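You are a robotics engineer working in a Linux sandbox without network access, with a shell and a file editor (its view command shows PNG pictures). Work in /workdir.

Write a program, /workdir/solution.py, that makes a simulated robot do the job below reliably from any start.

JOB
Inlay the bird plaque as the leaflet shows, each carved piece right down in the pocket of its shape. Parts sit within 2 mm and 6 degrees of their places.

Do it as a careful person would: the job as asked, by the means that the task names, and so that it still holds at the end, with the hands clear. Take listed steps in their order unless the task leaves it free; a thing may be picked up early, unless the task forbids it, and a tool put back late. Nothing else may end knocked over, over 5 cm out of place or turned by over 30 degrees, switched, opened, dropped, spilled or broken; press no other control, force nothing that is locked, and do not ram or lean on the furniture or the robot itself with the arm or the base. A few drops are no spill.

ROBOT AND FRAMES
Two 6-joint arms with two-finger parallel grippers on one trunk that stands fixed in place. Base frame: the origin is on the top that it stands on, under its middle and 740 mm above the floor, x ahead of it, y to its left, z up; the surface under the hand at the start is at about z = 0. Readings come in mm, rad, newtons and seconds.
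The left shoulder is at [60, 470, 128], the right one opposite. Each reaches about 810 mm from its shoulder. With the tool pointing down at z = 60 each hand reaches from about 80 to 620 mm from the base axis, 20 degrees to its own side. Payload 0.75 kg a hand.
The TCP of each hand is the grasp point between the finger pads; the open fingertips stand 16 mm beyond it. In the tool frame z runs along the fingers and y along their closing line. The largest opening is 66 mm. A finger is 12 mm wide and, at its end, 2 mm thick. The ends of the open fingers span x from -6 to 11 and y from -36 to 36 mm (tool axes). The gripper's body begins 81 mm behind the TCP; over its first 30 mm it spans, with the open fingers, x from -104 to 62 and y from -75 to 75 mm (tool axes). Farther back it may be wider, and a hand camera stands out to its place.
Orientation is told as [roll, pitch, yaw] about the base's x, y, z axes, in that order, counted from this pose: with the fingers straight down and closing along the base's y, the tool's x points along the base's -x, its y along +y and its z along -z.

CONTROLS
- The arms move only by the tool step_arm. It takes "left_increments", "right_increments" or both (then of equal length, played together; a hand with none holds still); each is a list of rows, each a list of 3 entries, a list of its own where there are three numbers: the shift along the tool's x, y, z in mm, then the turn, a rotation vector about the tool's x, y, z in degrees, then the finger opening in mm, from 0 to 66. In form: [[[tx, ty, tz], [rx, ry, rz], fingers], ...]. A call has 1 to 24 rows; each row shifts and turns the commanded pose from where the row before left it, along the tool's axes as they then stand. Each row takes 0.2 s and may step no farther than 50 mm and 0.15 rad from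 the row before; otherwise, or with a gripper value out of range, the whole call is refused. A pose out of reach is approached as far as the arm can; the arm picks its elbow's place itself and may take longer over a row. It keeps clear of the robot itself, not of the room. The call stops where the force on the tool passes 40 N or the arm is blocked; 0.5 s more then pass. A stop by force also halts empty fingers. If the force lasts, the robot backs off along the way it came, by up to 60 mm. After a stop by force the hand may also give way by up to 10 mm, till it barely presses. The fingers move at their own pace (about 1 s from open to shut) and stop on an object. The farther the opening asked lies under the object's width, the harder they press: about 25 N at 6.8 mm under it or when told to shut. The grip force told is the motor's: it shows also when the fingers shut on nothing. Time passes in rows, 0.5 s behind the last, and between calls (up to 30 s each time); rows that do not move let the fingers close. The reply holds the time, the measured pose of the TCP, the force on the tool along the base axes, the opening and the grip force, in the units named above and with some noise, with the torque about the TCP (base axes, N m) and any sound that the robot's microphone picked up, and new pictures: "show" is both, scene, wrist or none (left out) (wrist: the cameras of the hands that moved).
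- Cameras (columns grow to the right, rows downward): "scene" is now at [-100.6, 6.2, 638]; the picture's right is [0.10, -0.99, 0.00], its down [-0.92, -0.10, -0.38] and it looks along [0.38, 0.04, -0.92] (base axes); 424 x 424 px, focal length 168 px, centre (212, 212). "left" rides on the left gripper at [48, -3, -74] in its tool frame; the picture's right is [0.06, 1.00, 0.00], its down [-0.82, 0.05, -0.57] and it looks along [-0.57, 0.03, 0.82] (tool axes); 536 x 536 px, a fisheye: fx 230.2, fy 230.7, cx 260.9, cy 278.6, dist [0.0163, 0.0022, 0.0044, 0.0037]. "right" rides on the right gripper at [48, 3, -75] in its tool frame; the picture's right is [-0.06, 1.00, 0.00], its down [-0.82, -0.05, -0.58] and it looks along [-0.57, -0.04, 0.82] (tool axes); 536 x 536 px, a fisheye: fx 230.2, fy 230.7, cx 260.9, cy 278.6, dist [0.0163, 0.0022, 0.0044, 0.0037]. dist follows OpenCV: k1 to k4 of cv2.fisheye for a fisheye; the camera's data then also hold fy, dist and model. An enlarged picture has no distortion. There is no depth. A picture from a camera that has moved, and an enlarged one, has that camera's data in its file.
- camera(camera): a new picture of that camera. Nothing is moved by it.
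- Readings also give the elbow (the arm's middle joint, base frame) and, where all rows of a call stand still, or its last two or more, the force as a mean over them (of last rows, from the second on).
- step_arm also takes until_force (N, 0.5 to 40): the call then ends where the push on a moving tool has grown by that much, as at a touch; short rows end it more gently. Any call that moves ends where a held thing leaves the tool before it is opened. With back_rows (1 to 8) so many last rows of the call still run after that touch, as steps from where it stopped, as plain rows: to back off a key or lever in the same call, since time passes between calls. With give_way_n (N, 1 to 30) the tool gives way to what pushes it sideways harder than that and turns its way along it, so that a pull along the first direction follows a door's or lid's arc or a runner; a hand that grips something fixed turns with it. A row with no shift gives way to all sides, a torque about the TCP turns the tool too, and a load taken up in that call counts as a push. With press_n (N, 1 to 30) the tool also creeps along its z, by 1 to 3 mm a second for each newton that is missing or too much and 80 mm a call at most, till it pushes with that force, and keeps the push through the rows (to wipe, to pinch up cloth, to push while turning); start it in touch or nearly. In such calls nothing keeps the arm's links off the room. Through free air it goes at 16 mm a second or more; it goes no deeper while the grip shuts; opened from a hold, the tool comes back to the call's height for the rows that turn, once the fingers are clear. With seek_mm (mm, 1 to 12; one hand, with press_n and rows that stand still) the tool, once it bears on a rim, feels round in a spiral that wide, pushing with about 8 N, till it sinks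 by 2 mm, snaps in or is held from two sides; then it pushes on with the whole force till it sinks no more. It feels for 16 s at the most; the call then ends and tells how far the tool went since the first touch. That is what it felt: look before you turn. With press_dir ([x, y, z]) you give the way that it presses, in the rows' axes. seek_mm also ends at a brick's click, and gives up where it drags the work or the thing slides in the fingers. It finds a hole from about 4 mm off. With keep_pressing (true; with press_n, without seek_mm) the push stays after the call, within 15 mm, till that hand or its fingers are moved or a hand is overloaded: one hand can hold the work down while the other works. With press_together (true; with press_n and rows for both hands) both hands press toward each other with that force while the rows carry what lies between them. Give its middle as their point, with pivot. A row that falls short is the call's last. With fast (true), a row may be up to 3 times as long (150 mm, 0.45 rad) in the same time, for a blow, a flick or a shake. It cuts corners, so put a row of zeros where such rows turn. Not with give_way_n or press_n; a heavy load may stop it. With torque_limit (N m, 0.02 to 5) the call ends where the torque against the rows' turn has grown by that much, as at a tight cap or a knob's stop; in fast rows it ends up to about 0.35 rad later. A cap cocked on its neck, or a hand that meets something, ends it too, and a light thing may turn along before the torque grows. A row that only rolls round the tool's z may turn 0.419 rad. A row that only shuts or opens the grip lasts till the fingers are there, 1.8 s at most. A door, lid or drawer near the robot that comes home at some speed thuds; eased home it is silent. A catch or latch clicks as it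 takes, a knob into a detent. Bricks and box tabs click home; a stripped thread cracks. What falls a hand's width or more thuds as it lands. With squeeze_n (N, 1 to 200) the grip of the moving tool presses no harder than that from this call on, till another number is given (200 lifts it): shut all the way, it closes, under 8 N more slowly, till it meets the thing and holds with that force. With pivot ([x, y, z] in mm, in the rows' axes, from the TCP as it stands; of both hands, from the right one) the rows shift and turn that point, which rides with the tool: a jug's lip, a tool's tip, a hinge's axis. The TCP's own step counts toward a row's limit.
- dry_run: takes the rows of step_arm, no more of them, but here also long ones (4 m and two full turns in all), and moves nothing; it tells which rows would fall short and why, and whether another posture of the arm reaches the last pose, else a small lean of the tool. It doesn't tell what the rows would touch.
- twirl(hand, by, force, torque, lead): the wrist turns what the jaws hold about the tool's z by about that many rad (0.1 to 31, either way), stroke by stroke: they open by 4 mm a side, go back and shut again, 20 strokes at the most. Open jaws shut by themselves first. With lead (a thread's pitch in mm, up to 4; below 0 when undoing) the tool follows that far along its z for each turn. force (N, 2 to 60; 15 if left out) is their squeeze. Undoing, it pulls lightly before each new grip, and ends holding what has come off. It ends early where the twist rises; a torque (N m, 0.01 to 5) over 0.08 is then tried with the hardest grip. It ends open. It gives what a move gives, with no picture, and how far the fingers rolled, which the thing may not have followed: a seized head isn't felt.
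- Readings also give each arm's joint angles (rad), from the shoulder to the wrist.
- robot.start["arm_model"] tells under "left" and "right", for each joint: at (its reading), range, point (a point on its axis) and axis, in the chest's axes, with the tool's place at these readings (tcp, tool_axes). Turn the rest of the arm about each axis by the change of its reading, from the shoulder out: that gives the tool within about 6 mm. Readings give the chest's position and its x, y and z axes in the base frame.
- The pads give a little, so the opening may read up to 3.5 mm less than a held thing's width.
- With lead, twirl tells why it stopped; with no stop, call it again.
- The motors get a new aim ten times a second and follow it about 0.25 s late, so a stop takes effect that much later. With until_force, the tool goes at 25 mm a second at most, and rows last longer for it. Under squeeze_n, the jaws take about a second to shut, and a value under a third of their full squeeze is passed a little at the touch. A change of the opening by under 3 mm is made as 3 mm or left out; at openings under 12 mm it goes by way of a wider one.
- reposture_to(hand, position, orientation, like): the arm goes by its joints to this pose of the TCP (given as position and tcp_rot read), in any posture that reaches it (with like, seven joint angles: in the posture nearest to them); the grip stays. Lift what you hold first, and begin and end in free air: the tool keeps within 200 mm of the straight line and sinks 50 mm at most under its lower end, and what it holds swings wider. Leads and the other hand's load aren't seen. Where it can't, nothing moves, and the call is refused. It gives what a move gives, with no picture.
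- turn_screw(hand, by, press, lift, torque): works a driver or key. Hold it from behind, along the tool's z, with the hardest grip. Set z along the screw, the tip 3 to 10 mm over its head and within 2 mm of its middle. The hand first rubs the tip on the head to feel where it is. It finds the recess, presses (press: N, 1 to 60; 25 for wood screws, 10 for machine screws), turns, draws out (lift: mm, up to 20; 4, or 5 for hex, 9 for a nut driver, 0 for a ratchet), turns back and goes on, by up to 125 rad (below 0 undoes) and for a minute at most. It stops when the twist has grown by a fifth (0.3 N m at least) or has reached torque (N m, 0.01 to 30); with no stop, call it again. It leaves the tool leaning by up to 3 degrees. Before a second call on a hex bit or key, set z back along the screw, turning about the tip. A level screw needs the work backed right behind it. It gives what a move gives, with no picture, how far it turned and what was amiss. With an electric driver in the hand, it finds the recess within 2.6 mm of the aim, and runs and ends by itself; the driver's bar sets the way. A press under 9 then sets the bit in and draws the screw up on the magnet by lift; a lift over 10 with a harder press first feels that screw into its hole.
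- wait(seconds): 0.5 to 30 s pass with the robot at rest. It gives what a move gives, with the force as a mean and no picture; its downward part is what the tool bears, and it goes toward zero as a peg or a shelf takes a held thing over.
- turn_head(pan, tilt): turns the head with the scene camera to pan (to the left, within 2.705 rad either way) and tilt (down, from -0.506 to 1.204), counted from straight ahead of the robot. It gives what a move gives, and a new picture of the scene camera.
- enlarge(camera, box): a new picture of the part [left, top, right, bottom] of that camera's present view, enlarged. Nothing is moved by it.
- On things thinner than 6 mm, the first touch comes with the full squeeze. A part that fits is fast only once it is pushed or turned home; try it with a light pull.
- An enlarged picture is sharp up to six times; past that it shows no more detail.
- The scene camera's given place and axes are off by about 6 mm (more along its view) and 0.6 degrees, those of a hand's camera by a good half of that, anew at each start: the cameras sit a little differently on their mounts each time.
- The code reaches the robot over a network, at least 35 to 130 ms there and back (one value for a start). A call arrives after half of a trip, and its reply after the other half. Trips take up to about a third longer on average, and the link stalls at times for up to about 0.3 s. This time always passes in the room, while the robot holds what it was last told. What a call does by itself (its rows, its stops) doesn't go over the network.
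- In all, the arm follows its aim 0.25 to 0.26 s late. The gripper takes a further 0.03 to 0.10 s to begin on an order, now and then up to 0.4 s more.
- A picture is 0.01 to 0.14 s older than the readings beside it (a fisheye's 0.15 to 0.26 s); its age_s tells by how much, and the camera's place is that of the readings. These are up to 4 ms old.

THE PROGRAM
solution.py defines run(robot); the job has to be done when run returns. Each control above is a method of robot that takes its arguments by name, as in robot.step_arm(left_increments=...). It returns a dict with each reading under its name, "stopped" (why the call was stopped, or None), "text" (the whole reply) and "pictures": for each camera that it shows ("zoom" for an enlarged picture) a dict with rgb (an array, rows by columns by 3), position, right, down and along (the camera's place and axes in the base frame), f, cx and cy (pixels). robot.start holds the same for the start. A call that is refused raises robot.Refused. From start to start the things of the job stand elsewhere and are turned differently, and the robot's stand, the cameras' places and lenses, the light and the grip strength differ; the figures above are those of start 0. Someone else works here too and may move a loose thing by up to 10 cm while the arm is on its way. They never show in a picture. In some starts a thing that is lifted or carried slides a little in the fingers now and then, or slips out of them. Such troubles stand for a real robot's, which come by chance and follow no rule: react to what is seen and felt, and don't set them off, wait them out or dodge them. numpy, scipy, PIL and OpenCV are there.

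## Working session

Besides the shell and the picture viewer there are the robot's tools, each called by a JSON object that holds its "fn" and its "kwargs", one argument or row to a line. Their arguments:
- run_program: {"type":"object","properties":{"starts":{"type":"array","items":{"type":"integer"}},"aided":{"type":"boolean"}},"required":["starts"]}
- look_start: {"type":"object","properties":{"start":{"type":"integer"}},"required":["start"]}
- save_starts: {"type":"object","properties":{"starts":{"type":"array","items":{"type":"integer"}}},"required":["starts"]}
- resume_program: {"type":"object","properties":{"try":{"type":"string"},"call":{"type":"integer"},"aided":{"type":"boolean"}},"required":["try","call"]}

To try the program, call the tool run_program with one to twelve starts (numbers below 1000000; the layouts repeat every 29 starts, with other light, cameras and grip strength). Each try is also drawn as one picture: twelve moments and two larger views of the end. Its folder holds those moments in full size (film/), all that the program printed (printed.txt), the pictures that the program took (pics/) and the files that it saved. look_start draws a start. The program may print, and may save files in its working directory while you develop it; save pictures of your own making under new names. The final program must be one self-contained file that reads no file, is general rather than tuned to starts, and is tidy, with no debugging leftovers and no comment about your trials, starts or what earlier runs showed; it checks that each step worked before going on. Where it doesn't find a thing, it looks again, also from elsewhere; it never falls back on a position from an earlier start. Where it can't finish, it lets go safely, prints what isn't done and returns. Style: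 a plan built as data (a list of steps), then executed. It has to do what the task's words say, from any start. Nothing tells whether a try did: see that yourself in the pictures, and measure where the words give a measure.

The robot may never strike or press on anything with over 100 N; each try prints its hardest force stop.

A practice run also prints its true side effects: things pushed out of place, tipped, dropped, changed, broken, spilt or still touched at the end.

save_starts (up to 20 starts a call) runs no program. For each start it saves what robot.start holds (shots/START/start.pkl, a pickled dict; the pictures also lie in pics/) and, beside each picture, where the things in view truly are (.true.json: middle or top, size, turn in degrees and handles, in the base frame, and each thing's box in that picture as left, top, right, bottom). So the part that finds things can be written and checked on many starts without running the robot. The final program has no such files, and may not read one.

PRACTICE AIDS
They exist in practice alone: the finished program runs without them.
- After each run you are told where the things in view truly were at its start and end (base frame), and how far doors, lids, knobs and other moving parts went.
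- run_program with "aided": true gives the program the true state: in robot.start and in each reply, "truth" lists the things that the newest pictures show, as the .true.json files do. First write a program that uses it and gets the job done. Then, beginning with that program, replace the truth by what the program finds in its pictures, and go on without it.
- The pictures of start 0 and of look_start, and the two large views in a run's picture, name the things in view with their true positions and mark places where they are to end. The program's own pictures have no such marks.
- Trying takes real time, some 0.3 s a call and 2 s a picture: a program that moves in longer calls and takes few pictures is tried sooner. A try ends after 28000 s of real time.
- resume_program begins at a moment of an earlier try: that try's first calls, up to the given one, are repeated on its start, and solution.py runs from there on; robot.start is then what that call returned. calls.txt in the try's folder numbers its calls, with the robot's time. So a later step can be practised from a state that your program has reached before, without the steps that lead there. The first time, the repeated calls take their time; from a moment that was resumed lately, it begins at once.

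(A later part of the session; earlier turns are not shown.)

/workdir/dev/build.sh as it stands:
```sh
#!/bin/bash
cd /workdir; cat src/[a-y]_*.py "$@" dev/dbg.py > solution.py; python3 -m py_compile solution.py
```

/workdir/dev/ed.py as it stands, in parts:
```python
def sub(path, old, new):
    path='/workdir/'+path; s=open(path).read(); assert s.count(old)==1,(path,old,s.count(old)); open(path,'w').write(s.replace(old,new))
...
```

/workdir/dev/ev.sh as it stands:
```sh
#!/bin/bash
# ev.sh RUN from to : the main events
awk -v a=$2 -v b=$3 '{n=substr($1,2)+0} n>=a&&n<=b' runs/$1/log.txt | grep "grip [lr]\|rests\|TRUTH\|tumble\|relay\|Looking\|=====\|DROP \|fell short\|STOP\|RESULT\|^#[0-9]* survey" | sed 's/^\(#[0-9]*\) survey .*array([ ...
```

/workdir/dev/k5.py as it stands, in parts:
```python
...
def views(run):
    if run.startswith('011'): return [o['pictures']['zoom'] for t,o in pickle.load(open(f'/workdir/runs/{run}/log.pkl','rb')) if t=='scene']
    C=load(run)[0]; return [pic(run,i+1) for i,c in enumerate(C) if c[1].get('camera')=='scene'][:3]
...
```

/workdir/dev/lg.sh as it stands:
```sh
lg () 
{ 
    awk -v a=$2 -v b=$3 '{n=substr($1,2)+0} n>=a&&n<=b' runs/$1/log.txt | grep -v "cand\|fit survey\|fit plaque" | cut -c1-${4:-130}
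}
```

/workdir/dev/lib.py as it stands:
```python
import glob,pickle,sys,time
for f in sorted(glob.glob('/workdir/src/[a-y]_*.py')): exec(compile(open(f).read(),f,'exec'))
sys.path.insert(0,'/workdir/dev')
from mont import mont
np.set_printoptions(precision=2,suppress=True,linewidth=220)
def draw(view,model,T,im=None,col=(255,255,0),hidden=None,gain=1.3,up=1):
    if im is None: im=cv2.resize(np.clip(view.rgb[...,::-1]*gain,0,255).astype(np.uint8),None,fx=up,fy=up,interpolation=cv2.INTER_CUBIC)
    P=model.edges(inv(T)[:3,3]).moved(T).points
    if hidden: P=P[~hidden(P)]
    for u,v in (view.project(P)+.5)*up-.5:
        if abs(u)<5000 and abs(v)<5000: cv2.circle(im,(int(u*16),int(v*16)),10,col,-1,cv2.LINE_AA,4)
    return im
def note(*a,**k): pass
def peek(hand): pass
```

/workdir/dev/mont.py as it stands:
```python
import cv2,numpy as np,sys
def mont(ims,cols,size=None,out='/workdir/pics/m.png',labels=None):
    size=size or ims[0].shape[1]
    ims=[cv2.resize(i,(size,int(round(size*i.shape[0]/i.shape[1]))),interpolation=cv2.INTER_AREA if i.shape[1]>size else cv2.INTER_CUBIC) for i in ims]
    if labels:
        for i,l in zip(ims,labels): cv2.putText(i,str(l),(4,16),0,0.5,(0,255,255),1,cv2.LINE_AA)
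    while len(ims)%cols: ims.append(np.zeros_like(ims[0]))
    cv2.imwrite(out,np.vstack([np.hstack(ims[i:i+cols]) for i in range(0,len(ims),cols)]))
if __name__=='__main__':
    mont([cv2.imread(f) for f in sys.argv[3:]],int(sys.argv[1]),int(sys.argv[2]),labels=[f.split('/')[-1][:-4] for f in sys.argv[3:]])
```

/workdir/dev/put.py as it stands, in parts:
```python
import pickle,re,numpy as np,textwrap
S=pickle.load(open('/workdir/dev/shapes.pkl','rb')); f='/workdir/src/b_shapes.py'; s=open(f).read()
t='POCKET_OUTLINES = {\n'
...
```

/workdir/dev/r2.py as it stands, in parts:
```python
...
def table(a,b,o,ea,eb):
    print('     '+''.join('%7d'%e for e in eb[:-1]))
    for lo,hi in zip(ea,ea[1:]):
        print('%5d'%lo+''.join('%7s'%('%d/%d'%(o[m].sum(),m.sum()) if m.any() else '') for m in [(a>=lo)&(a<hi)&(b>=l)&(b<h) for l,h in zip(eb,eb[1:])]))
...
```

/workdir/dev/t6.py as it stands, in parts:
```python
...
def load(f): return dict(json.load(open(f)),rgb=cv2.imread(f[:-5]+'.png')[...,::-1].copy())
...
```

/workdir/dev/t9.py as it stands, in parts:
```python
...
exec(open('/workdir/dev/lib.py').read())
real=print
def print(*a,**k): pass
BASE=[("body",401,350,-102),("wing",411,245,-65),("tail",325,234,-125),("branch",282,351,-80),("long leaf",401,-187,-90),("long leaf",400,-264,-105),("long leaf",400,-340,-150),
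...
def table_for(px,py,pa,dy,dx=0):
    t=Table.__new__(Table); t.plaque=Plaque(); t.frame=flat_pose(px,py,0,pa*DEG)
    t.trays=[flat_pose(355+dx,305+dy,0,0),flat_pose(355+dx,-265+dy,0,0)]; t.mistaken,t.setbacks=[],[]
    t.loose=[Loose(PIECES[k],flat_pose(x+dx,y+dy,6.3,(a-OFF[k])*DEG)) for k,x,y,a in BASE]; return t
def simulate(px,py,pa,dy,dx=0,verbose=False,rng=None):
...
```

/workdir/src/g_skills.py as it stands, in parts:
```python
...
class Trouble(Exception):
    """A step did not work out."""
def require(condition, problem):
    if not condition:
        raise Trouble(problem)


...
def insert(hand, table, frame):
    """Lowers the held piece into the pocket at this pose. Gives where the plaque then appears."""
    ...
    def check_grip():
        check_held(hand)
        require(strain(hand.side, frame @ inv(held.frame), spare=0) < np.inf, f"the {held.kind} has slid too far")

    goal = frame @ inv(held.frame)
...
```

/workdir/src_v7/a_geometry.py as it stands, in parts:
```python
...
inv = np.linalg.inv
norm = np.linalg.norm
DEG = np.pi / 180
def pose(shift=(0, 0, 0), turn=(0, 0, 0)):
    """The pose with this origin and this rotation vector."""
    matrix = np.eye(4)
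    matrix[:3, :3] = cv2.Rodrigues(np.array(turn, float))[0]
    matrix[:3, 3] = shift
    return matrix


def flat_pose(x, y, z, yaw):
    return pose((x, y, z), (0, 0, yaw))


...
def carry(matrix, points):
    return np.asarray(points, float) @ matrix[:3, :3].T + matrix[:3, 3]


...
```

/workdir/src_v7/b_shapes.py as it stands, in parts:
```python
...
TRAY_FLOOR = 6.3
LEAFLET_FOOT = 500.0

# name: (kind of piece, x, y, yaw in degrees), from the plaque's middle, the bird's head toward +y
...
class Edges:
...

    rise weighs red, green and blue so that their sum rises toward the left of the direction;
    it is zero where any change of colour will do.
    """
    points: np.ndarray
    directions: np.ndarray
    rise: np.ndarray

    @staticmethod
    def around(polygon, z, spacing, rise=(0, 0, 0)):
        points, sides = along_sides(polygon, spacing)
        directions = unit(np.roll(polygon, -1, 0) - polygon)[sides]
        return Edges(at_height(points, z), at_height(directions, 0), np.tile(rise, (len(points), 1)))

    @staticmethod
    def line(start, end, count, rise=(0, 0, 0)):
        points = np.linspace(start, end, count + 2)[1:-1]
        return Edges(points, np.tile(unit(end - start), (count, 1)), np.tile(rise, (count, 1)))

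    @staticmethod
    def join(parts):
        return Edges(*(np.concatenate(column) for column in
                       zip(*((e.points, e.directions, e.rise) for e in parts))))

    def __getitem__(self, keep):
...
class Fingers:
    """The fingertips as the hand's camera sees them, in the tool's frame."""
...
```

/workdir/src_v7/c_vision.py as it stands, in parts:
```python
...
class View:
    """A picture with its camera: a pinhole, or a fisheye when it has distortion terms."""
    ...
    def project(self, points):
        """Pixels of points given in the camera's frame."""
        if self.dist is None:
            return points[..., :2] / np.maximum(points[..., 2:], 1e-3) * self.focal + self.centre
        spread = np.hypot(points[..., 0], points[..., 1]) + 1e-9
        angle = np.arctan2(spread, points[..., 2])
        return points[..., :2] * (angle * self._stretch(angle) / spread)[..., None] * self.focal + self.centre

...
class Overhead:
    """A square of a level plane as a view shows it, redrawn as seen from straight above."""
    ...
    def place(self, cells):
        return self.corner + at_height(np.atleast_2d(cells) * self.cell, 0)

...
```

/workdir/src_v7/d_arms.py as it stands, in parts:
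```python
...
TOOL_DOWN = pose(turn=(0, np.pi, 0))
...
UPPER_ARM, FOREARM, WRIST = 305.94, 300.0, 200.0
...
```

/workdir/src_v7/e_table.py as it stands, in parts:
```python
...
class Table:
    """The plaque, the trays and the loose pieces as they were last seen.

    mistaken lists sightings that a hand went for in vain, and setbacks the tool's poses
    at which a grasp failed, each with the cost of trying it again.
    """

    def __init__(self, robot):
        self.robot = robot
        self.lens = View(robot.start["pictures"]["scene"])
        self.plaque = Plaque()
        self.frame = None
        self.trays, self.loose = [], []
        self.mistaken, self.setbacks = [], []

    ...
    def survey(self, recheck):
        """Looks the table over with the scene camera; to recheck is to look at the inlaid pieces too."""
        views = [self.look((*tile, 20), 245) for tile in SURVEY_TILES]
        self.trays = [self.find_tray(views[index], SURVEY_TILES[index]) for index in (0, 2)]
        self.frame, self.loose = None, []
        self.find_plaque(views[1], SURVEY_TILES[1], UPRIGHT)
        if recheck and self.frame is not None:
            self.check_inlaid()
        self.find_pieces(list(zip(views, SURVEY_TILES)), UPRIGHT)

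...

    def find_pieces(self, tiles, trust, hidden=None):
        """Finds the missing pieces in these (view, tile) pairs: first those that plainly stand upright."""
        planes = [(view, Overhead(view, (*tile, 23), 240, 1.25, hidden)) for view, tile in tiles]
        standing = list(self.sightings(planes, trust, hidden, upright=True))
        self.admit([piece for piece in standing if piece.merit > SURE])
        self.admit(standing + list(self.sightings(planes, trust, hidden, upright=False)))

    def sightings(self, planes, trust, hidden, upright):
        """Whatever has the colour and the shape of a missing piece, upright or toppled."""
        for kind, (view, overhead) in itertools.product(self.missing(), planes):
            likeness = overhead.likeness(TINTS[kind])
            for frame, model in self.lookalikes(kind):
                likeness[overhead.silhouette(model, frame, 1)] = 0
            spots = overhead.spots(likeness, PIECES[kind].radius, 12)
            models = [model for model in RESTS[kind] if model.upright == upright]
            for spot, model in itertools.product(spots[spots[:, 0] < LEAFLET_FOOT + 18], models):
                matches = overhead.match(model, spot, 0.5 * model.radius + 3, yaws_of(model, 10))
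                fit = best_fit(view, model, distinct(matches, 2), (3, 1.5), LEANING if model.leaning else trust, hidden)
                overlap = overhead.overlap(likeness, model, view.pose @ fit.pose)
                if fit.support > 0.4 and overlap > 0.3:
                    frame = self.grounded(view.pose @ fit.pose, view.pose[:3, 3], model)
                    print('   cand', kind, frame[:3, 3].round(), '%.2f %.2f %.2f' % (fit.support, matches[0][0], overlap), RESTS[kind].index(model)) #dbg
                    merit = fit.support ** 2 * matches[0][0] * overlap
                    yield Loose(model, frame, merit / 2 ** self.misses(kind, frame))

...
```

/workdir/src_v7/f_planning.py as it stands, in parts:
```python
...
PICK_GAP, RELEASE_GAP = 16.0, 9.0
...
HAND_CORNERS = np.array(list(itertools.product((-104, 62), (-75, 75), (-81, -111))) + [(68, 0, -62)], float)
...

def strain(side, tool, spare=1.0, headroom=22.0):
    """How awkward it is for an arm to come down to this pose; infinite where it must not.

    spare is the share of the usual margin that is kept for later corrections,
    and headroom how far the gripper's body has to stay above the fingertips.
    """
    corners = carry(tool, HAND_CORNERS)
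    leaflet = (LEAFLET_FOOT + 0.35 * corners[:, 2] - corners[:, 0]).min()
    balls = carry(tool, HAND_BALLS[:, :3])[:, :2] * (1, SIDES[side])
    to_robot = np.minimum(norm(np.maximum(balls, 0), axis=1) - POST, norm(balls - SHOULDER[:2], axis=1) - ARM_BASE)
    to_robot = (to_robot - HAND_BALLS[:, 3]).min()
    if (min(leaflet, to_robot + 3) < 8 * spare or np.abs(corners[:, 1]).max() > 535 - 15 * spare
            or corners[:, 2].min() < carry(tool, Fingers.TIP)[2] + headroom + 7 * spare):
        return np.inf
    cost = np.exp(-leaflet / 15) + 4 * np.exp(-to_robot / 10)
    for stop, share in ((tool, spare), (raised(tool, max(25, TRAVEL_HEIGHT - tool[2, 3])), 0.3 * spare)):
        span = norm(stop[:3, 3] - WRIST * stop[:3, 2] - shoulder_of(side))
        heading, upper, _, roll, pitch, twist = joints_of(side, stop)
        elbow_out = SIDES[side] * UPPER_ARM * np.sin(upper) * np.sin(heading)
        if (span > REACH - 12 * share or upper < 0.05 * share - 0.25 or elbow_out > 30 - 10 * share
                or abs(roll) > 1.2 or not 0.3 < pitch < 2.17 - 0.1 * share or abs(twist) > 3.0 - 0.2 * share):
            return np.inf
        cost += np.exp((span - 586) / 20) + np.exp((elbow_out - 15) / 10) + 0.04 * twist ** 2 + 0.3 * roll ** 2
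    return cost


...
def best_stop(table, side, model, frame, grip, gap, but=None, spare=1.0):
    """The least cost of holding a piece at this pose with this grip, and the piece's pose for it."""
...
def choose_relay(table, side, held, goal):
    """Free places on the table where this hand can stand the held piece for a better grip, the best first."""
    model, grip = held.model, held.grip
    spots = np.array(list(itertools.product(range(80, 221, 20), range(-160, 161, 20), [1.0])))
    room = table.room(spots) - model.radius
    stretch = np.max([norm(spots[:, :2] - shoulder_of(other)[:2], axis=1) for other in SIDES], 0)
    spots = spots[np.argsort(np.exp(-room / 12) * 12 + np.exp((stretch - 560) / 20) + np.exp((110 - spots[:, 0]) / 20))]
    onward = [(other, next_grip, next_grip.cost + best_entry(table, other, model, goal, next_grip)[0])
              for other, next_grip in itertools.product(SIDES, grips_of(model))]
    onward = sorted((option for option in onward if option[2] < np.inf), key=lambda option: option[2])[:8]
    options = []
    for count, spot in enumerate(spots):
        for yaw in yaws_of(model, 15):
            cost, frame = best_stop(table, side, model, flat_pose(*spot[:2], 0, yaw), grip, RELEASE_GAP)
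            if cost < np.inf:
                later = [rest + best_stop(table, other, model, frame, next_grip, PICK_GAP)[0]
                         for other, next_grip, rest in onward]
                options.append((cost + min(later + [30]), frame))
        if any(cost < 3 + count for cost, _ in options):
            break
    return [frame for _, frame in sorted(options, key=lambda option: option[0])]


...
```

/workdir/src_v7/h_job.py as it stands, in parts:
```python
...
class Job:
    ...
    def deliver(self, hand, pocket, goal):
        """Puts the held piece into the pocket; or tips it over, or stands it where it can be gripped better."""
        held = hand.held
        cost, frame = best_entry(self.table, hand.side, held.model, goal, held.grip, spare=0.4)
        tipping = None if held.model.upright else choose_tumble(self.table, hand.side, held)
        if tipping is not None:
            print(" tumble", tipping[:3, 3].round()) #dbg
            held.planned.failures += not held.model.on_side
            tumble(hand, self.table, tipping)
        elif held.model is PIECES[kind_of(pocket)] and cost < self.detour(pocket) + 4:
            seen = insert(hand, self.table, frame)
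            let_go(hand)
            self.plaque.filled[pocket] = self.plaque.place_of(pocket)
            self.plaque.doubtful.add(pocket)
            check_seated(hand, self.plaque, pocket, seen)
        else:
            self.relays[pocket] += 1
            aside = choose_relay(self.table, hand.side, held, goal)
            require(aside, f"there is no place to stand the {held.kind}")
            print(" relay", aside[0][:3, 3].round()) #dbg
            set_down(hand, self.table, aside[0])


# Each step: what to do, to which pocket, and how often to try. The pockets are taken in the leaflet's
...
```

```bash
cd /workdir && python3 - <<'E'
exec(open('/workdir/dev/lib.py').read())
for lean in (-34,-32,-30,-20,20,30,31,32,33,34,36):
    tool=flat_pose(200,0,30,-1)@TOOL_DOWN@pose(turn=(0,lean*DEG,0))
    print(lean,(carry(tool,HAND_CORNERS)[:,2].min()-carry(tool,Fingers.TIP)[2]).round(1),end='; ')
print()
import json
for f in sorted(glob.glob('/workdir/runs/031_start135/pics/*_zoom.json'),key=lambda p:int(p.split('/')[-1].split('_')[0])):
    d=json.load(open(f)); n=int(f.split('/')[-1].split('_')[0])
    if 60<n<125: print(n,np.round(d['position']).astype(int).tolist(),end=' | ')
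E
sed -n 1,3p runs/031_start135/calls.txt | cut -c1-200
```

```text
-34 29.0; -32 32.4; -30 35.8; -20 51.8; 20 55.0; 30 30.8; 31 28.3; 32 25.9; 33 23.4; 34 20.9; 36 15.8; 
61 [443, 414, 119] | 64 [289, 115, 168] | 73 [290, 116, 127] | 97 [290, 116, 136] | 100 [441, 325, 148] | 103 [441, 328, 123] | 110 [437, 332, 115] | 113 [306, 115, 173] | 121 [304, 113, 141] | 1 1.0 s step_arm
2 3.4 s step_arm
3 4.3 s step_arm
```

```bash
cd /workdir && cat dev/t6.py | head -30; cat > dev/t10.py <<'E'
exec(open('/workdir/dev/lib.py').read())
import json
def foot(view):
    o=Overhead(view,(400,20,0),200,2)
    paper=o.colour[...,1]-o.colour[...,0]
    paper=(paper>np.median(paper[o.seen])+0.3)&o.seen
    share=paper.mean(0)
    ahead=share>0.6*share.max()
    return o.place((ahead.argmax(),0))[0,0], share.max()
truth={}
for f in glob.glob('/workdir/shots/*/pics/*scene*.true.json'):
    d=json.load(open(f)); d=d if isinstance(d,list) else d.get('things',d)
    g={x['name']:x for x in d}['leaflet']; truth[int(f.split('/')[3])%29]=g.get('centre',g.get('middle'))[0]
rows=[]
for d in sorted(glob.glob('/workdir/runs/0[23]*_start*')):
    if d.split('/')[-1][:3] not in('022','023','025','026','028','029','030','031'): continue
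    for f in sorted(glob.glob(d+'/pics/*_zoom.json'),key=lambda p:int(p.split('/')[-1].split('_')[0])):
        p=json.load(open(f))
        if p['position'][2]<550: continue
        p['rgb']=np.zeros((p.get('height',424),1,3)); p['rgb']=cv2.imread(f[:-5]+'.png')[...,::-1]
        v=View(p); c=v.project(carry(inv(v.pose),[(310,20,20)]))[0]
        if norm(c-v.size/2)>25 or v.focal[0]>700: continue
        x,s=foot(v); rows.append((x,x-truth[int(d.split('start')[-1])%29],s,d))
a=np.array([r[:3] for r in rows]); print(len(a),np.percentile(a,[0,2,25,50,75,98,100],axis=0).T)
E
python3 dev/t10.py
```

```text
"""first survey of every recorded run"""
exec(open('/workdir/dev/lib.py').read())
import builtins, json, os
def print(*a,**k): pass
def load(f): return dict(json.load(open(f)),rgb=cv2.imread(f[:-5]+'.png')[...,::-1].copy())
def work(run):
    cv2.setNumThreads(1); t0=time.time()
    fs=sorted(glob.glob(run+'/pics/*_zoom.json'),key=lambda f:int(f.split('/')[-1].split('_')[0]))
    fs=[f for f in fs[:30] if json.load(open(f))['position'][2]>550][:3]
    if len(fs)<3: return None
    class Rb:
        start={'pictures':{'scene':load(run+'/pics/000_scene.json')}}; it=iter(fs)
        def enlarge(self,**k): return {'pictures':{'zoom':load(next(self.it))}}
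    T=Table(Rb()); T.survey(False)
    odd=[(p.kind,RESTS[p.kind].index(p.model),p.frame[:3,3].round().tolist(),round(float(p.merit),2)) for p in T.loose if not p.model.upright or abs(p.frame[2,3]-TRAY_FLOOR)>.1]
    return run[14:],dict(T.missing()),odd,{k:min([float(p.merit) for p in T.loose if p.kind==k]+[9]) for k in PIECES},time.time()-t0
if __name__=='__main__':
    import multiprocessing as mp
    R=mp.Pool(2).map(work,sorted(r for r in glob.glob('/workdir/runs/0*_start*') if r[14:17]>='015'),2)
    R=[r for r in R if r]
    builtins.print(len(R),'runs, time %.1f'%np.mean([r[4] for r in R]))
    for r in R:
        if r[1] or r[2]: builtins.print(*r[:3])
    for k in PIECES: builtins.print(k,np.percentile([r[3][k] for r in R],[0,10,50,100]))
462 [[ 498.    506.    514.    524.    530.    538.    546.  ]
 [-108.   -104.    -93.    -89.    -85.    -78.    -70.  ]
 [   0.78    0.84    0.94    0.99    1.      1.      1.  ]]
```

```bash
cd /workdir && python3 - <<'E'
import sys,re; sys.path.insert(0,'dev')
from ed import sub
sub('src/b_shapes.py','LEAFLET_FOOT = 500.0\n','')
sub('src/e_table.py','"""The plaque, the trays and the loose pieces as they were last seen.','"""The plaque, the trays, the leaflet and the loose pieces as they were last seen.')
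sub('src/e_table.py','''        self.frame = None
        self.trays, self.loose = [], []''','''        self.frame = self.leaflet = None
        self.trays, self.loose = [], []''')
sub('src/e_table.py','''        self.frame, self.loose = None, []
''','''        self.leaflet = self.find_leaflet(views[1])
        self.frame, self.loose = None, []
''')
sub('src/e_table.py','''    def find_pieces(self, tiles''','''    @staticmethod
    def find_leaflet(view):
        """How far ahead the table is clear: up to where the wood gives way to the leaflet's paper."""
        overhead = Overhead(view, (400, 20, 0), 200, 2)
        pale = overhead.colour[..., 1] - overhead.colour[..., 0]
        paper = overhead.seen & (pale > np.median(pale[overhead.seen]) + 0.3)
        return overhead.place((np.append(paper.mean(0) > 0.5, True).argmax(), 0))[0, 0]

    def find_pieces(self, tiles''')
sub('src/e_table.py','spots[:, 0] < LEAFLET_FOOT + 18]','spots[:, 0] < self.leaflet - 6]')
sub('src/f_planning.py','def strain(side, tool,','def strain(table, side, tool,')
sub('src/f_planning.py','(LEAFLET_FOOT + 0.35 * corners[:, 2] - corners[:, 0]).min()','(table.leaflet - 18 + 0.35 * corners[:, 2] - corners[:, 0]).min()')
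s=open('src/f_planning.py').read(); s=s.replace('strain(side,','strain(table, side,'); open('src/f_planning.py','w').write(s)
sub('src/f_planning.py','''        cost = cramp[index] + strain(table, side, tool, headroom=-30) + np.exp(-carry(tool, (0, 0, -WRIST))[0] / 40)
''','''        cost = cramp[index] + strain(table, side, tool, headroom=-30) + np.exp((WRIST * tool[0, 2] - tool[0, 3]) / 40)
''')
sub('src/f_planning.py','''            cost, frame = best_stop(table, side, model, flat_pose(*spot[:2], 0, yaw), grip, RELEASE_GAP)
''','''            cost, frame = best_stop(table, side, model, flat_pose(*spot[:2], 0, yaw), grip, RELEASE_GAP, spare=0.4)
''')
sub('src/g_skills.py','''        require(strain(hand.side, frame @ inv(held.frame), spare=0) < np.inf, f"the {held.kind} has slid too far")
''','''        require(strain(table, hand.side, frame @ inv(held.frame), 0) < np.inf, f"the {held.kind} has slid too far")
''')
sub('src/h_job.py','''            self.relays[pocket] += 1
            aside = choose_relay(self.table, hand.side, held, goal)
            require(aside, f"there is no place to stand the {held.kind}")
''','''            aside = choose_relay(self.table, hand.side, held, goal)
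            if not aside:
                held.planned.failures += 3
                raise Trouble(f"there is no place to stand the {held.kind}")
            self.relays[pocket] += 1
''')
sub('dev/t9.py','t.mistaken,t.setbacks=[],[]','t.mistaken,t.setbacks=[],[]; t.leaflet=max(LEAF+dx,px+105*(abs(np.cos(pa*DEG))+abs(np.sin(pa*DEG)))+15)')
sub('dev/t9.py','real=print\n','real=print; LEAF=505\n')
sub('dev/t10.py','x,s=foot(v);','x,s=Table.find_leaflet(v),0;')
E
grep -n "strain(\|LEAFLET" src/* | cut -c1-170; python3 dev/t10.py
cat > dev/t11.py <<'E'
import sys; sys.path.insert(0,'/workdir/dev')
import t9, numpy as np, multiprocessing as mp
def work(k):
    r=np.random.default_rng(k); dy=r.choice([0,0,50,-50]); dx=r.choice([0,0,0,40,-40])
    a=(round(r.uniform(255,370)+dx),round(r.uniform(-5,48)+dy),round(r.uniform(-180,180)),int(dy),int(dx))
    return a,t9.simulate(*a)
if __name__=='__main__':
    R=mp.Pool(2).map(work,range(56),1)
    for a,r in R:
        if r[2] or r[1]>1: print(a,r)
    print('relays',np.bincount([r[0] for a,r in R]))
E
OMP_NUM_THREADS=1 OPENBLAS_NUM_THREADS=1 timeout 570 python3 dev/t11.py
```

```text
src/f_planning.py:72:def strain(table, side, tool, spare=1.0, headroom=22.0):
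src/f_planning.py:110:        cost = strain(table, side, tool, spare)
src/f_planning.py:182:    cramp += [strain(table, side, pose(spot + (0, 0, 25)) @ TOOL_DOWN, 3.0) for spot in spots]
src/f_planning.py:190:        cost = cramp[index] + strain(table, side, tool, headroom=-30) + np.exp((WRIST * tool[0, 2] - tool[0, 3]) / 40)
src/f_planning.py:194:            cost += 0.3 * strain(table, side, pose(-40 * unit(tool[:3, 2] * (1, 1, 0))) @ tool, headroom=-30)
src/g_skills.py:287:        require(strain(table, hand.side, frame @ inv(held.frame), 0) < np.inf, f"the {held.kind} has slid too far")
462 [[ 498.  504.  512.  524.  530.  538.  544.]
 [-108. -106.  -93.  -89.  -85.  -80.  -72.]
 [   0.    0.    0.    0.    0.    0.    0.]]
relays [41  8  5  1  1]
```

```bash
cd /workdir && dev/build.sh dev/x_drop.py && awk 'length>120 && !/#dbg$/{print FILENAME": "FNR": "length}' src/*.py
```

```text
(no output)
```

{"fn": "run_program", "kwargs": {
  "starts": [7,10,19,27],
  "aided": true
}}

```text
start 7: the program ran to its end; ended at 3899 s after 2800 calls; force stops 0; side effects: none; picture: runs/032_start7/film.png
truly, at the start (base frame, mm): walnut plaque middle [364.0, 37.0, 12.0], turned -91.0 degrees; bird body middle [397.0, 355.0, 16.0], turned -101.0 degrees; bird wing middle [409.0, 251.0, 15.0], turned -64.0 degrees; bird tail middle [323.0, 238.0, 16.0], turned -124.0 degrees; branch middle [278.0, 354.0, 15.0], turned -79.0 degrees; long leaf middle [401.0, -187.0, 15.0], turned -90.0 degrees; long leaf middle [400.0, -263.0, 15.0], turned -105.0 degrees; long leaf middle [400.0, -340.0, 15.0], turned -150.0 degrees; short leaf middle [296.0, -188.0, 15.0], turned -120.0 degrees; short leaf middle [296.0, -263.0, 15.0], turned -80.0 degrees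; short leaf middle [296.0, -338.0, 15.0], turned -25.0 degrees; berry middle [221.0, 325.0, 15.0], turned -103.0 degrees; berry middle [258.0, 218.0, 15.0], turned -89.0 degrees; leaf tray middle [355.0, -265.0, 8.0], turned -90.0 degrees; bird tray middle [352.0, 310.0, 8.0], turned -89.0 degrees; leaflet middle [615.0, 59.0, 133.0], turned -88.0 degrees
truly, at the end (base frame, mm): walnut plaque middle [383.0, 47.0, 12.0], turned -98.0 degrees; bird body middle [398.0, 52.0, 28.0], turned -98.0 degrees; bird wing middle [389.0, 45.0, 41.0], turned -98.0 degrees; bird tail middle [333.0, 29.0, 28.0], turned -98.0 degrees; branch middle [349.0, 87.0, 27.0], turned -106.0 degrees; long leaf middle [411.0, 111.0, 27.0], turned -83.0 degrees; long leaf middle [331.0, -16.0, 27.0], turned 122.0 degrees; long leaf middle [435.0, -24.0, 27.0], turned -133.0 degrees; short leaf middle [464.0, 102.0, 27.0], turned -62.0 degrees; short leaf middle [319.0, 123.0, 27.0], turned 27.0 degrees; short leaf middle [381.0, -23.0, 27.0], turned 180.0 degrees; berry middle [307.0, 69.0, 27.0], turned -65.0 degrees; bird tray middle [341.0, 313.0, 8.0], turned -91.0 degrees; leaf tray middle [355.0, -265.0, 8.0], turned -90.0 degrees; duster middle [321.0, -521.0, 19.0], its own corners [[269.0, -541.0, 7.0], [227.0, -470.0, 1.0], [317.0, -547.0, 44.0], [369.0, -599.0, 1.0]], 21% lying open; leaflet middle [615.0, 59.0, 133.0], turned -88.0 degrees
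#136 The left hand fell short: stopped in row 4 (left hand): the held thing left the tool; the commanded pose is now the measured one.
#807 The left hand fell short: stopped in row 2 (left hand): the held thing left the tool; the commanded pose is now the measured one.
#2800 Not done: upper berry

start 10: the program ran to its end; ended at 916 s after 760 calls; force stops 0; side effects: none; picture: runs/032_start10/film.png
truly, at the start (base frame, mm): walnut plaque middle [295.0, 16.0, 12.0], turned 23.0 degrees; bird body middle [401.0, 350.0, 16.0], turned -102.0 degrees; bird wing middle [411.0, 246.0, 15.0], turned -65.0 degrees; bird tail middle [325.0, 234.0, 16.0], turned -125.0 degrees; branch middle [281.0, 351.0, 15.0], turned -80.0 degrees; long leaf middle [401.0, -187.0, 15.0], turned -90.0 degrees; long leaf middle [400.0, -263.0, 15.0], turned -105.0 degrees; long leaf middle [400.0, -340.0, 15.0], turned -150.0 degrees; short leaf middle [296.0, -188.0, 15.0], turned -120.0 degrees; short leaf middle [296.0, -263.0, 15.0], turned -80.0 degrees; short leaf middle [296.0, -338.0, 15.0], turned -25.0 degrees; berry middle [237.0, 352.0, 15.0], turned 146.0 degrees; berry middle [260.0, 215.0, 15.0], turned -90.0 degrees; leaf tray middle [355.0, -265.0, 8.0], turned -90.0 degrees; bird tray middle [355.0, 305.0, 8.0], turned -90.0 degrees; leaflet middle [607.0, 29.0, 133.0], turned -91.0 degrees
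truly, at the end (base frame, mm): walnut plaque middle [299.0, 21.0, 12.0], turned 22.0 degrees; bird body middle [286.0, 31.0, 28.0], turned 22.0 degrees; bird wing middle [296.0, 26.0, 41.0], turned 22.0 degrees; bird tail middle [339.0, -14.0, 28.0], turned 22.0 degrees; branch middle [281.0, -30.0, 27.0], turned 14.0 degrees; long leaf middle [333.0, 102.0, 27.0], turned -13.0 degrees; long leaf middle [230.0, 12.0, 27.0], turned 37.0 degrees; long leaf middle [380.0, 8.0, 27.0], turned -117.0 degrees; short leaf middle [360.0, 55.0, 27.0], turned -58.0 degrees; short leaf middle [210.0, 64.0, 27.0], turned 57.0 degrees; short leaf middle [265.0, -73.0, 27.0], turned 147.0 degrees; berry middle [317.0, -56.0, 27.0], turned -168.0 degrees; berry middle [288.0, 101.0, 27.0], turned -87.0 degrees; bird tray middle [355.0, 305.0, 8.0], turned -90.0 degrees; leaf tray middle [355.0, -265.0, 8.0], turned -90.0 degrees; duster middle [321.0, -521.0, 19.0], its own corners [[269.0, -541.0, 7.0], [227.0, -470.0, 1.0], [317.0, -547.0, 44.0], [369.0, -599.0, 1.0]], 21% lying open
#267 The left hand fell short: stopped in row 3 (left hand): the held thing left the tool; the commanded pose is now the measured one.
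#760 Done: every piece is inlaid.

start 19: the program ran to its end; ended at 1026 s after 852 calls; force stops 0; side effects: none; picture: runs/032_start19/film.png
truly, at the start (base frame, mm): walnut plaque middle [330.0, 74.0, 12.0], turned 16.0 degrees; bird body middle [401.0, 400.0, 16.0], turned -102.0 degrees; bird wing middle [411.0, 296.0, 15.0], turned -65.0 degrees; bird tail middle [325.0, 284.0, 16.0], turned -125.0 degrees; branch middle [281.0, 401.0, 15.0], turned -80.0 degrees; long leaf middle [401.0, -137.0, 15.0], turned -90.0 degrees; long leaf middle [400.0, -213.0, 15.0], turned -105.0 degrees; long leaf middle [400.0, -290.0, 15.0], turned -150.0 degrees; short leaf middle [296.0, -138.0, 15.0], turned -120.0 degrees; short leaf middle [296.0, -213.0, 15.0], turned -80.0 degrees; short leaf middle [296.0, -288.0, 15.0], turned -25.0 degrees; berry middle [254.0, 331.0, 15.0], turned 38.0 degrees; berry middle [260.0, 265.0, 15.0], turned -90.0 degrees; leaf tray middle [355.0, -215.0, 8.0], turned -90.0 degrees; bird tray middle [355.0, 355.0, 8.0], turned -90.0 degrees; leaflet middle [620.0, 45.0, 133.0], turned -89.0 degrees
truly, at the end (base frame, mm): walnut plaque middle [330.0, 74.0, 12.0], turned 16.0 degrees; bird body middle [318.0, 86.0, 28.0], turned 16.0 degrees; bird wing middle [329.0, 81.0, 41.0], turned 16.0 degrees; bird tail middle [366.0, 35.0, 28.0], turned 16.0 degrees; branch middle [308.0, 26.0, 27.0], turned 8.0 degrees; long leaf middle [260.0, 74.0, 27.0], turned 31.0 degrees; long leaf middle [374.0, 151.0, 27.0], turned -19.0 degrees; long leaf middle [409.0, 52.0, 27.0], turned -124.0 degrees; short leaf middle [247.0, 126.0, 27.0], turned 51.0 degrees; short leaf middle [286.0, -16.0, 27.0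], turned 140.0 degrees; short leaf middle [394.0, 100.0, 27.0], turned -64.0 degrees; berry middle [328.0, 155.0, 27.0], turned 24.0 degrees; berry middle [340.0, -4.0, 27.0], turned 77.0 degrees; bird tray middle [355.0, 355.0, 8.0], turned -90.0 degrees; leaf tray middle [364.0, -227.0, 8.0], turned -93.0 degrees; duster middle [321.0, -471.0, 19.0], its own corners [[269.0, -491.0, 7.0], [227.0, -419.0, 1.0], [317.0, -497.0, 45.0], [369.0, -549.0, 1.0]], 21% lying open
#852 Done: every piece is inlaid.

start 27: the program ran to its end; ended at 1430 s after 1101 calls; force stops 0; side effects: none; picture: runs/032_start27/film.png
truly, at the start (base frame, mm): walnut plaque middle [365.0, 65.0, 12.0], turned -99.0 degrees; bird body middle [401.0, 400.0, 16.0], turned -102.0 degrees; bird wing middle [411.0, 296.0, 15.0], turned -65.0 degrees; bird tail middle [325.0, 284.0, 16.0], turned -125.0 degrees; branch middle [281.0, 401.0, 15.0], turned -80.0 degrees; long leaf middle [393.0, -125.0, 15.0], turned -89.0 degrees; long leaf middle [394.0, -201.0, 15.0], turned -104.0 degrees; long leaf middle [394.0, -277.0, 15.0], turned -149.0 degrees; short leaf middle [288.0, -127.0, 15.0], turned -119.0 degrees; short leaf middle [289.0, -202.0, 15.0], turned -79.0 degrees; short leaf middle [290.0, -277.0, 15.0], turned -24.0 degrees; berry middle [233.0, 364.0, 15.0], turned 12.0 degrees; berry middle [260.0, 265.0, 15.0], turned -90.0 degrees; leaf tray middle [348.0, -203.0, 8.0], turned -89.0 degrees; bird tray middle [355.0, 355.0, 8.0], turned -90.0 degrees; leaflet middle [607.0, 85.0, 133.0], turned -90.0 degrees
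truly, at the end (base frame, mm): walnut plaque middle [349.0, 74.0, 12.0], turned -97.0 degrees; bird body middle [365.0, 80.0, 28.0], turned -97.0 degrees; bird wing middle [356.0, 73.0, 41.0], turned -97.0 degrees; bird tail middle [300.0, 56.0, 28.0], turned -97.0 degrees; branch middle [314.0, 114.0, 27.0], turned -105.0 degrees; long leaf middle [298.0, 11.0, 27.0], turned 123.0 degrees; long leaf middle [377.0, 139.0, 27.0], turned -82.0 degrees; long leaf middle [403.0, 4.0, 27.0], turned -132.0 degrees; short leaf middle [430.0, 131.0, 27.0], turned -62.0 degrees; short leaf middle [284.0, 150.0, 27.0], turned 29.0 degrees; short leaf middle [349.0, 4.0, 27.0], turned -177.0 degrees; berry middle [274.0, 96.0, 27.0], turned -8.0 degrees; bird tray middle [355.0, 355.0, 8.0], turned -90.0 degrees; duster middle [321.0, -471.0, 19.0], its own corners [[269.0, -491.0, 7.0], [227.0, -420.0, 1.0], [317.0, -497.0, 44.0], [369.0, -549.0, 1.0]], 21% lying open; leaf tray middle [349.0, -203.0, 8.0], turned -89.0 degrees; leaflet middle [609.0, 85.0, 133.0], turned -89.0 degrees
#169 The left hand fell short: out of reach.
#1101 Done: every piece is inlaid.
```

```bash
cd /workdir && grep -o "Looking again.*" runs/032_start7/log.txt | sort | uniq -c | sort -rn | head -12; grep "=====" runs/032_start7/log.txt | head -16 | tr '\n' ' '; echo; n=$(grep -m1 "===== upper berry" runs/032_start7/log.txt | cut -d' ' -f1 | tr -d '#'); dev/ev.sh 032_start7 $n $((n+330)) 125 | grep -v "^#[0-9]* survey" | head -60; python3 - <<'E'
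import pickle,numpy as np
C,N=pickle.load(open('/workdir/runs/032_start27/log.pkl','rb')); last=None
for i,(n,k,o) in enumerate(C):
    for x in o.get('truth',[]):
        if x['name']=='leaflet':
            v=(x['centre'],x.get('turn'))
            if v!=last: print(i+1,v); last=v
E
```

```text
     24 Looking again: no berry is to be seen.
     17 Looking again: the hand was stopped with the berry.
      6 Looking again: the short leaf is not between the fingers.
      3 Looking again: the short leaf is not where it was.
      3 Looking again: the berry is not where it was.
      3 Looking again: the berry is not between the fingers.
      2 Looking again: something is in the short leaf's way.
      2 Looking again: DROPPED short leaf.
      1 Looking again: the hand was stopped with the wing.
      1 Looking again: DROPPED wing.
      1 Looking again: DROPPED long leaf.
      1 Looking again: DROPPED branch.
#0 ===== left #19 ===== right #33 ===== body #100 ===== wing #189 ===== tail #226 ===== branch #281 ===== left long leaf #352 ===== upper long leaf #438 ===== lower long leaf #508 ===== upper short leaf #634 ===== right short leaf #694 ===== lower short leaf #1473 ===== upper berry #2260 ===== lower berry #2332 ===== True #2338 ===== body 
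#1473 RESULT lower short leaf [0.70 -0.53 2.25 | 0.2 0.0 0.4] 0.88 t 1862.7
#1473 ===== upper berry
#1473  grip left 1.7 20 width 18 at [255. 224.   6.] berry 0
#1475   rests 0 -> 0 tilt 0
#1475   TRUTH [(5, 0, [250.0, 223.0, 15.0])] 
#1486 DROP berry
#1486 Looking again: DROPPED berry.
#1491  grip right 12.7 20 width 17 at [451.  17.  24.] berry 2
#1494   rests 2 -> 2 tilt 39
#1494   TRUTH [(2, 52, [453.0, 17.0, 30.0])] 
#1494  grip left 11.5 10 width 17 at [457.  17.  24.] berry 2
#1499   rests 2 -> 2 tilt 39
#1499   TRUTH [(4, 52, [453.0, 17.0, 30.0])] 
#1499  grip left 11.6 20 width 17 at [457.  16.  24.] berry 2
#1502   rests 2 -> 2 tilt 39
#1502   TRUTH [(5, 52, [453.0, 17.0, 30.0])] 
#1502  grip left 11.3 10 width 17 at [457.  19.  24.] berry 2
#1505   TRUTH [(4, 52, [453.0, 17.0, 30.0])] NONE
#1505 Looking again: the berry is not where it was.
#1510  grip right 12.7 20 width 17 at [451.  17.  24.] berry 2
#1513   rests 2 -> 2 tilt 39
#1513   TRUTH [(2, 52, [453.0, 17.0, 30.0])] 
#1513  grip left 11.6 20 width 17 at [458.  17.  24.] berry 2
#1518   rests 2 -> 2 tilt 39
#1518   TRUTH [(5, 52, [453.0, 17.0, 30.0])] 
#1529 Looking again: the berry is not between the fingers.
#1534  grip left 12.0 20 width 17 at [451.  16.  24.] berry 2
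#1536   rests 2 -> 2 tilt 38
#1536   TRUTH [(3, 55, [454.0, 17.0, 30.0])] 
#1536  grip left 18.0 20 width 17 at [455.  17.  24.] berry 2
#1538   rests 2 -> 2 tilt 36
#1538   TRUTH [(1, 55, [454.0, 17.0, 30.0])] 
#1546 Looking again: the berry is not between the fingers.
#1551  grip left 11.7 20 width 17 at [452.  17.  24.] berry 2
#1554   TRUTH [(3, 47, [455.0, 17.0, 30.0])] NONE
#1554 Looking again: the berry is not where it was.
#1560  grip left 2.3 20 width 18 at [221. 332.   6.] berry 0
#1563   rests 0 -> 0 tilt 1
#1563   TRUTH [(5, 0, [216.0, 331.0, 15.0])] 
#1580 Looking again: the hand was stopped with the berry.
#1600  grip right 12.5 20 width 17 at [455.  16.  24.] berry 2
#1602   rests 2 -> 2 tilt 29
#1602   TRUTH [(1, 62, [456.0, 16.0, 30.0])] 
#1614 Looking again: the berry is not between the fingers.
#1620  grip left 2.3 20 width 18 at [221. 333.   6.] berry 0
#1623   rests 0 -> 0 tilt 0
#1623   TRUTH [(5, 0, [216.0, 332.0, 15.0])] 
#1640 Looking again: the hand was stopped with the berry.
#1660  grip left 11.4 10 width 17 at [453.  16.  24.] berry 2
#1663   TRUTH [(3, 56, [456.0, 16.0, 30.0])] NONE
#1663 Looking again: the berry is not where it was.
#1669  grip left 2.3 20 width 18 at [227. 332.   6.] berry 0
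#1672   rests 0 -> 0 tilt 1
#1672   TRUTH [(6, 0, [221.0, 331.0, 15.0])] 
#1689 Looking again: the hand was stopped with the berry.
#1710  grip left 2.3 20 width 18 at [229. 331.   6.] berry 0
#1713   rests 0 -> 0 tilt 0
#1713   TRUTH [(6, 0, [223.0, 330.0, 15.0])] 
#1730 Looking again: the hand was stopped with the berry.
#1750  grip left 2.2 20 width 18 at [233. 332.   6.] berry 0
1 ([607.0, 85.0, 133.0], None)
649 ([608.0, 85.0, 133.0], None)
657 ([609.0, 85.0, 133.0], None)
```

```bash
cd /workdir && . dev/lg.sh; lg 032_start7 1564 1581 140;  lg 032_start7 1630 1641 140; echo; dev/ev.sh 032_start27 605 700 125 | grep -v "^#[0-9]* survey"; python3 dev/show.py 3 420 032_start7 1494 1518 1536 032_start27 649p 657p 2>&1 | tail -1; python3 - <<'E'
exec(open('/workdir/dev/lib.py').read())
import show as SH
C,N,P=SH.load('032_start27'); print([k for k in P if 625<k<670])
for i in range(636,660):
    n,k,o=C[i]
    if n=='step_arm':
        s=list(k)[0].split('_')[0]; print(i+1,s,o[s+'_position'],(np.array(o[s+'_tcp_rot'])/DEG).round(),o[s+'_contact_force'])
C,N,P=SH.load('032_start7')
for i in range(1573,1581):
    n,k,o=C[i]
    if n=='step_arm':
        s=list(k)[0].split('_')[0]; print(i+1,s,o[s+'_position'],(np.array(o[s+'_tcp_rot'])/DEG).round(),o[s+'_contact_force'])
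E
```

```text
#1566   fit refit berry 1566_zoom 0.82 54
#1566   over grip [-0.18 0.78 -0.64 | -0.1 0.0 0.3]
#1569   at grip [0.18 -0.12 0.03 | -0.0 -0.0 -0.0]
#1572   fit refit berry 1572_zoom 0.82 36
#1572   held berry 0.82 moved [-0.08 -0.01 0.23 | 0.1 -0.5 -0.0] width 16.8 18.0
#1573   berry cues 72.9 0.02
#1575   fit refit berry 1575_zoom 0.85 39
#1575   held berry 0.85 moved [0.16 0.06 -1.50 | -0.0 0.1 -0.0] width 16.8 18.0
#1576   plaque seen [-0.61 0.40 0.20 | 0.2 -0.3 0.3]
#1580 Looking again: the hand was stopped with the berry.
#1631   fit refit berry 1631_zoom 0.84 37
#1631   held berry 0.84 moved [0.11 0.07 -0.18 | 0.3 -0.2 0.0] width 16.8 18.0
#1632   berry cues 75.4 0.01
#1634   fit refit berry 1634_zoom 0.73 35
#1634   held berry 0.73 moved [0.12 -0.06 -2.07 | -0.3 -0.4 0.0] width 16.8 18.0
#1635   plaque seen [-0.44 0.16 0.07 | 0.1 -0.3 0.2]
#1640 Looking again: the hand was stopped with the berry.

#615 RESULT upper long leaf [-0.39 -0.14 -0.36 | 0.1 -0.0 -0.3] 0.91 t 810.6
#615 ===== lower long leaf
#615  grip left 56.1 10 width 54 at [468.  59.  24.] long leaf 7
#618   rests 7 -> 2 tilt 14
#618   TRUTH [(17, 90, [485.0, 62.0, 10.0])] 
#618  grip left 59.3 20 width 54 at [486.  59.  -0.] long leaf 2
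#620   rests 2 -> 4 tilt 2
#620   TRUTH [(3, 90, [485.0, 62.0, 10.0])] 
#620  grip left 59.4 20 width 54 at [486.  62.   0.] long leaf 4
#622   rests 4 -> 4 tilt 2
#622   TRUTH [(1, 90, [485.0, 62.0, 10.0])] 
#630 Looking again: the hand was stopped at the long leaf.
#636  grip left 60.2 30 width 35 at [485.  63.   0.] long leaf 3
#639   rests 3 -> 5 tilt 1
#639   TRUTH [(1, 90, [485.0, 62.0, 10.0])] 
#639  grip left 57.8 20 width 56 at [486.  61.   0.] long leaf 5
#641   rests 5 -> 5 tilt 13
#641   TRUTH [(2, 90, [485.0, 62.0, 10.0])] 
#650 Looking again: the long leaf is not between the fingers.
#669  grip left 8.7 20 width 21 at [487.  56.   0.] long leaf 0
#672   rests 0 -> 0 tilt 0
#672   TRUTH [(2, 0, [486.0, 57.0, 9.0])] 
#672  grip left 9.2 20 width 21 at [489.  56.   1.] long leaf 0
#674   rests 0 -> 0 tilt 0
#674   TRUTH [(3, 0, [486.0, 57.0, 9.0])] 
KeyError: 649
[634, 635, 636, 639, 641, 645, 667, 668, 669]
637 left [482.3, 72.3, 64.4] [  -1.   30. -164.] [-0.4, -0.5, 1.5]
638 left [481.9, 72.2, 63.3] [  -1.   30. -164.] [1.4, -0.4, 1.4]
640 left [474.3, 58.4, 63.8] [  -1.   20. -179.] [0.5, -0.9, 1.3]
642 left [475.4, 63.6, 40.6] [  -2.   20. -179.] [0.3, -0.7, 1.3]
643 left [477.2, 65.3, 36.3] [  -2.   20. -179.] [-3.3, 3.6, 0.5]
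644 left [479.1, 62.5, 40.3] [  -2.   20. -179.] [-1.8, 2.7, -1.5]
646 left [480.2, 59.2, 34.8] [  -1.   21. -179.] [-2.4, 4.7, 1.0]
647 left [479.9, 56.9, 23.7] [  -1.   21. -179.] [0.4, -0.9, 2.0]
648 left [478.2, 58.6, 21.5] [  -2.   20. -180.] [0.6, 0.1, 0.8]
649 left [476.7, 56.2, 23.6] [ -2.  21. 180.] [-1.2, -0.3, 6.3]
650 left [475.3, 63.8, 26.8] [  -3.   19. -180.] [0.8, 0.3, -1.7]
651 left [473.5, 52.8, 60.9] [ -1.  15. 180.] [0.8, -0.4, 0.7]
652 left [476.9, 57.2, 39.9] [  -1.   16. -180.] [0.5, -2.2, 0.9]
653 left [477.7, 57.6, 36.0] [  -1.   16. -180.] [0.4, -0.9, 1.1]
654 left [477.4, 60.1, 31.0] [  -2.   15. -179.] [-2.2, 2.4, 0.8]
655 left [477.2, 60.4, 27.5] [  -2.   15. -179.] [0.1, -1.5, 1.0]
656 left [477.8, 60.3, 24.8] [  -2.   16. -179.] [-4.8, 5.6, 2.4]
657 left [478.3, 59.0, 24.5] [  -2.   16. -179.] [2.4, -2.8, 2.6]
658 left [478.4, 59.1, 24.4] [  -1.   16. -179.] [-3.0, 3.6, 8.0]
659 left [478.5, 58.8, 24.4] [  -1.   16. -179.] [0.7, -0.7, 1.2]
660 left [476.8, 60.1, 26.0] [  -2.   15. -179.] [-1.9, 1.2, -0.1]
1574 left [460.6, 22.7, 94.9] [ -6. -20. -61.] [0.5, -0.1, -0.1]
1577 left [459.8, 22.5, 74.0] [ -6. -19. -61.] [0.6, -0.3, 1.6]
1579 left [463.1, 20.9, 71.2] [ -6. -22. -60.] [2.3, -1.3, 11.3]
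1580 left [463.3, 21.1, 70.8] [ -6. -22. -60.] [0.1, 0.5, 12.5]
1581 left [217.4, 323.6, 73.5] [   1.  -21. -174.] [-0.6, -0.5, 0.7]
```

```bash
cd /workdir && python3 - <<'E'
exec(open('/workdir/dev/lib.py').read())
rows=[]
for d in sorted(glob.glob('/workdir/runs/0[23]*/log.pkl')):
    if d.split('/')[3][:3] not in ('024','027','028','029','032'): continue
    C,N=pickle.load(open(d,'rb'))
    for n in N:
        if n['what']=='search berry' and n.get('truth') and n['truth'][0][0]<20 and 20<n['truth'][0][1]<160:
            F=n['cam']@n['pose']
            rows.append((round(90-n['truth'][0][1]),round(abs(np.arcsin(F[2,1]))/DEG),round(float(n['support']),2)))
lev=[r for r in rows if abs(r[0])<5 and r[2]>=.68]; til=[r for r in rows if abs(r[0])>=5]
print('level',len(lev),sorted(r[1] for r in lev)); print('tilted',til)
E
```

```text
level 45 [0, 0, 0, 0, 0, 0, 0, 0, 0, 0, 0, 0, 0, 1, 1, 1, 1, 1, 1, 1, 1, 1, 1, 1, 1, 1, 1, 1, 1, 1, 1, 1, 1, 1, 1, 1, 1, 1, 1, 1, 2, 2, 2, 3, 3]
tilted [(-62, 37, 0.64), (-62, 28, 0.9), (-62, 7, 0.74), (-62, 29, 0.93), (-62, 6, 0.74), (45, 2, 0.61), (39, 43, 0.88), (39, 43, 0.94), (35, 36, 0.82), (36, 39, 0.93), (36, 39, 0.91), (43, 43, 0.91), (43, 43, 0.89), (35, 39, 0.82), (35, 36, 0.92), (35, 35, 0.94), (35, 37, 0.91), (35, 38, 0.77), (36, 4, 0.7), (36, 46, 0.63), (36, 39, 0.91), (36, 37, 0.89), (32, 34, 0.89), (32, 34, 0.84), (40, 44, 0.88), (40, 43, 0.84), (37, 5, 0.65), (37, 38, 0.88), (37, 42, 0.86), (35, 35, 0.88), (35, 35, 0.95), (37, 39, 0.89), (37, 49, 0.59), (37, 42, 0.74), (37, 37, 0.95), (37, 46, 0.65), (38, 10, 0.97), (38, 39, 0.98), (38, 39, 0.88), (38, 35, 0.55), (38, 9, 0.95), (38, 39, 0.86), (35, 1, 0.96), (35, 1, 0.93), (43, 5, 0.49), (28, 29, 0.96), (34, 0, 0.59)]
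```

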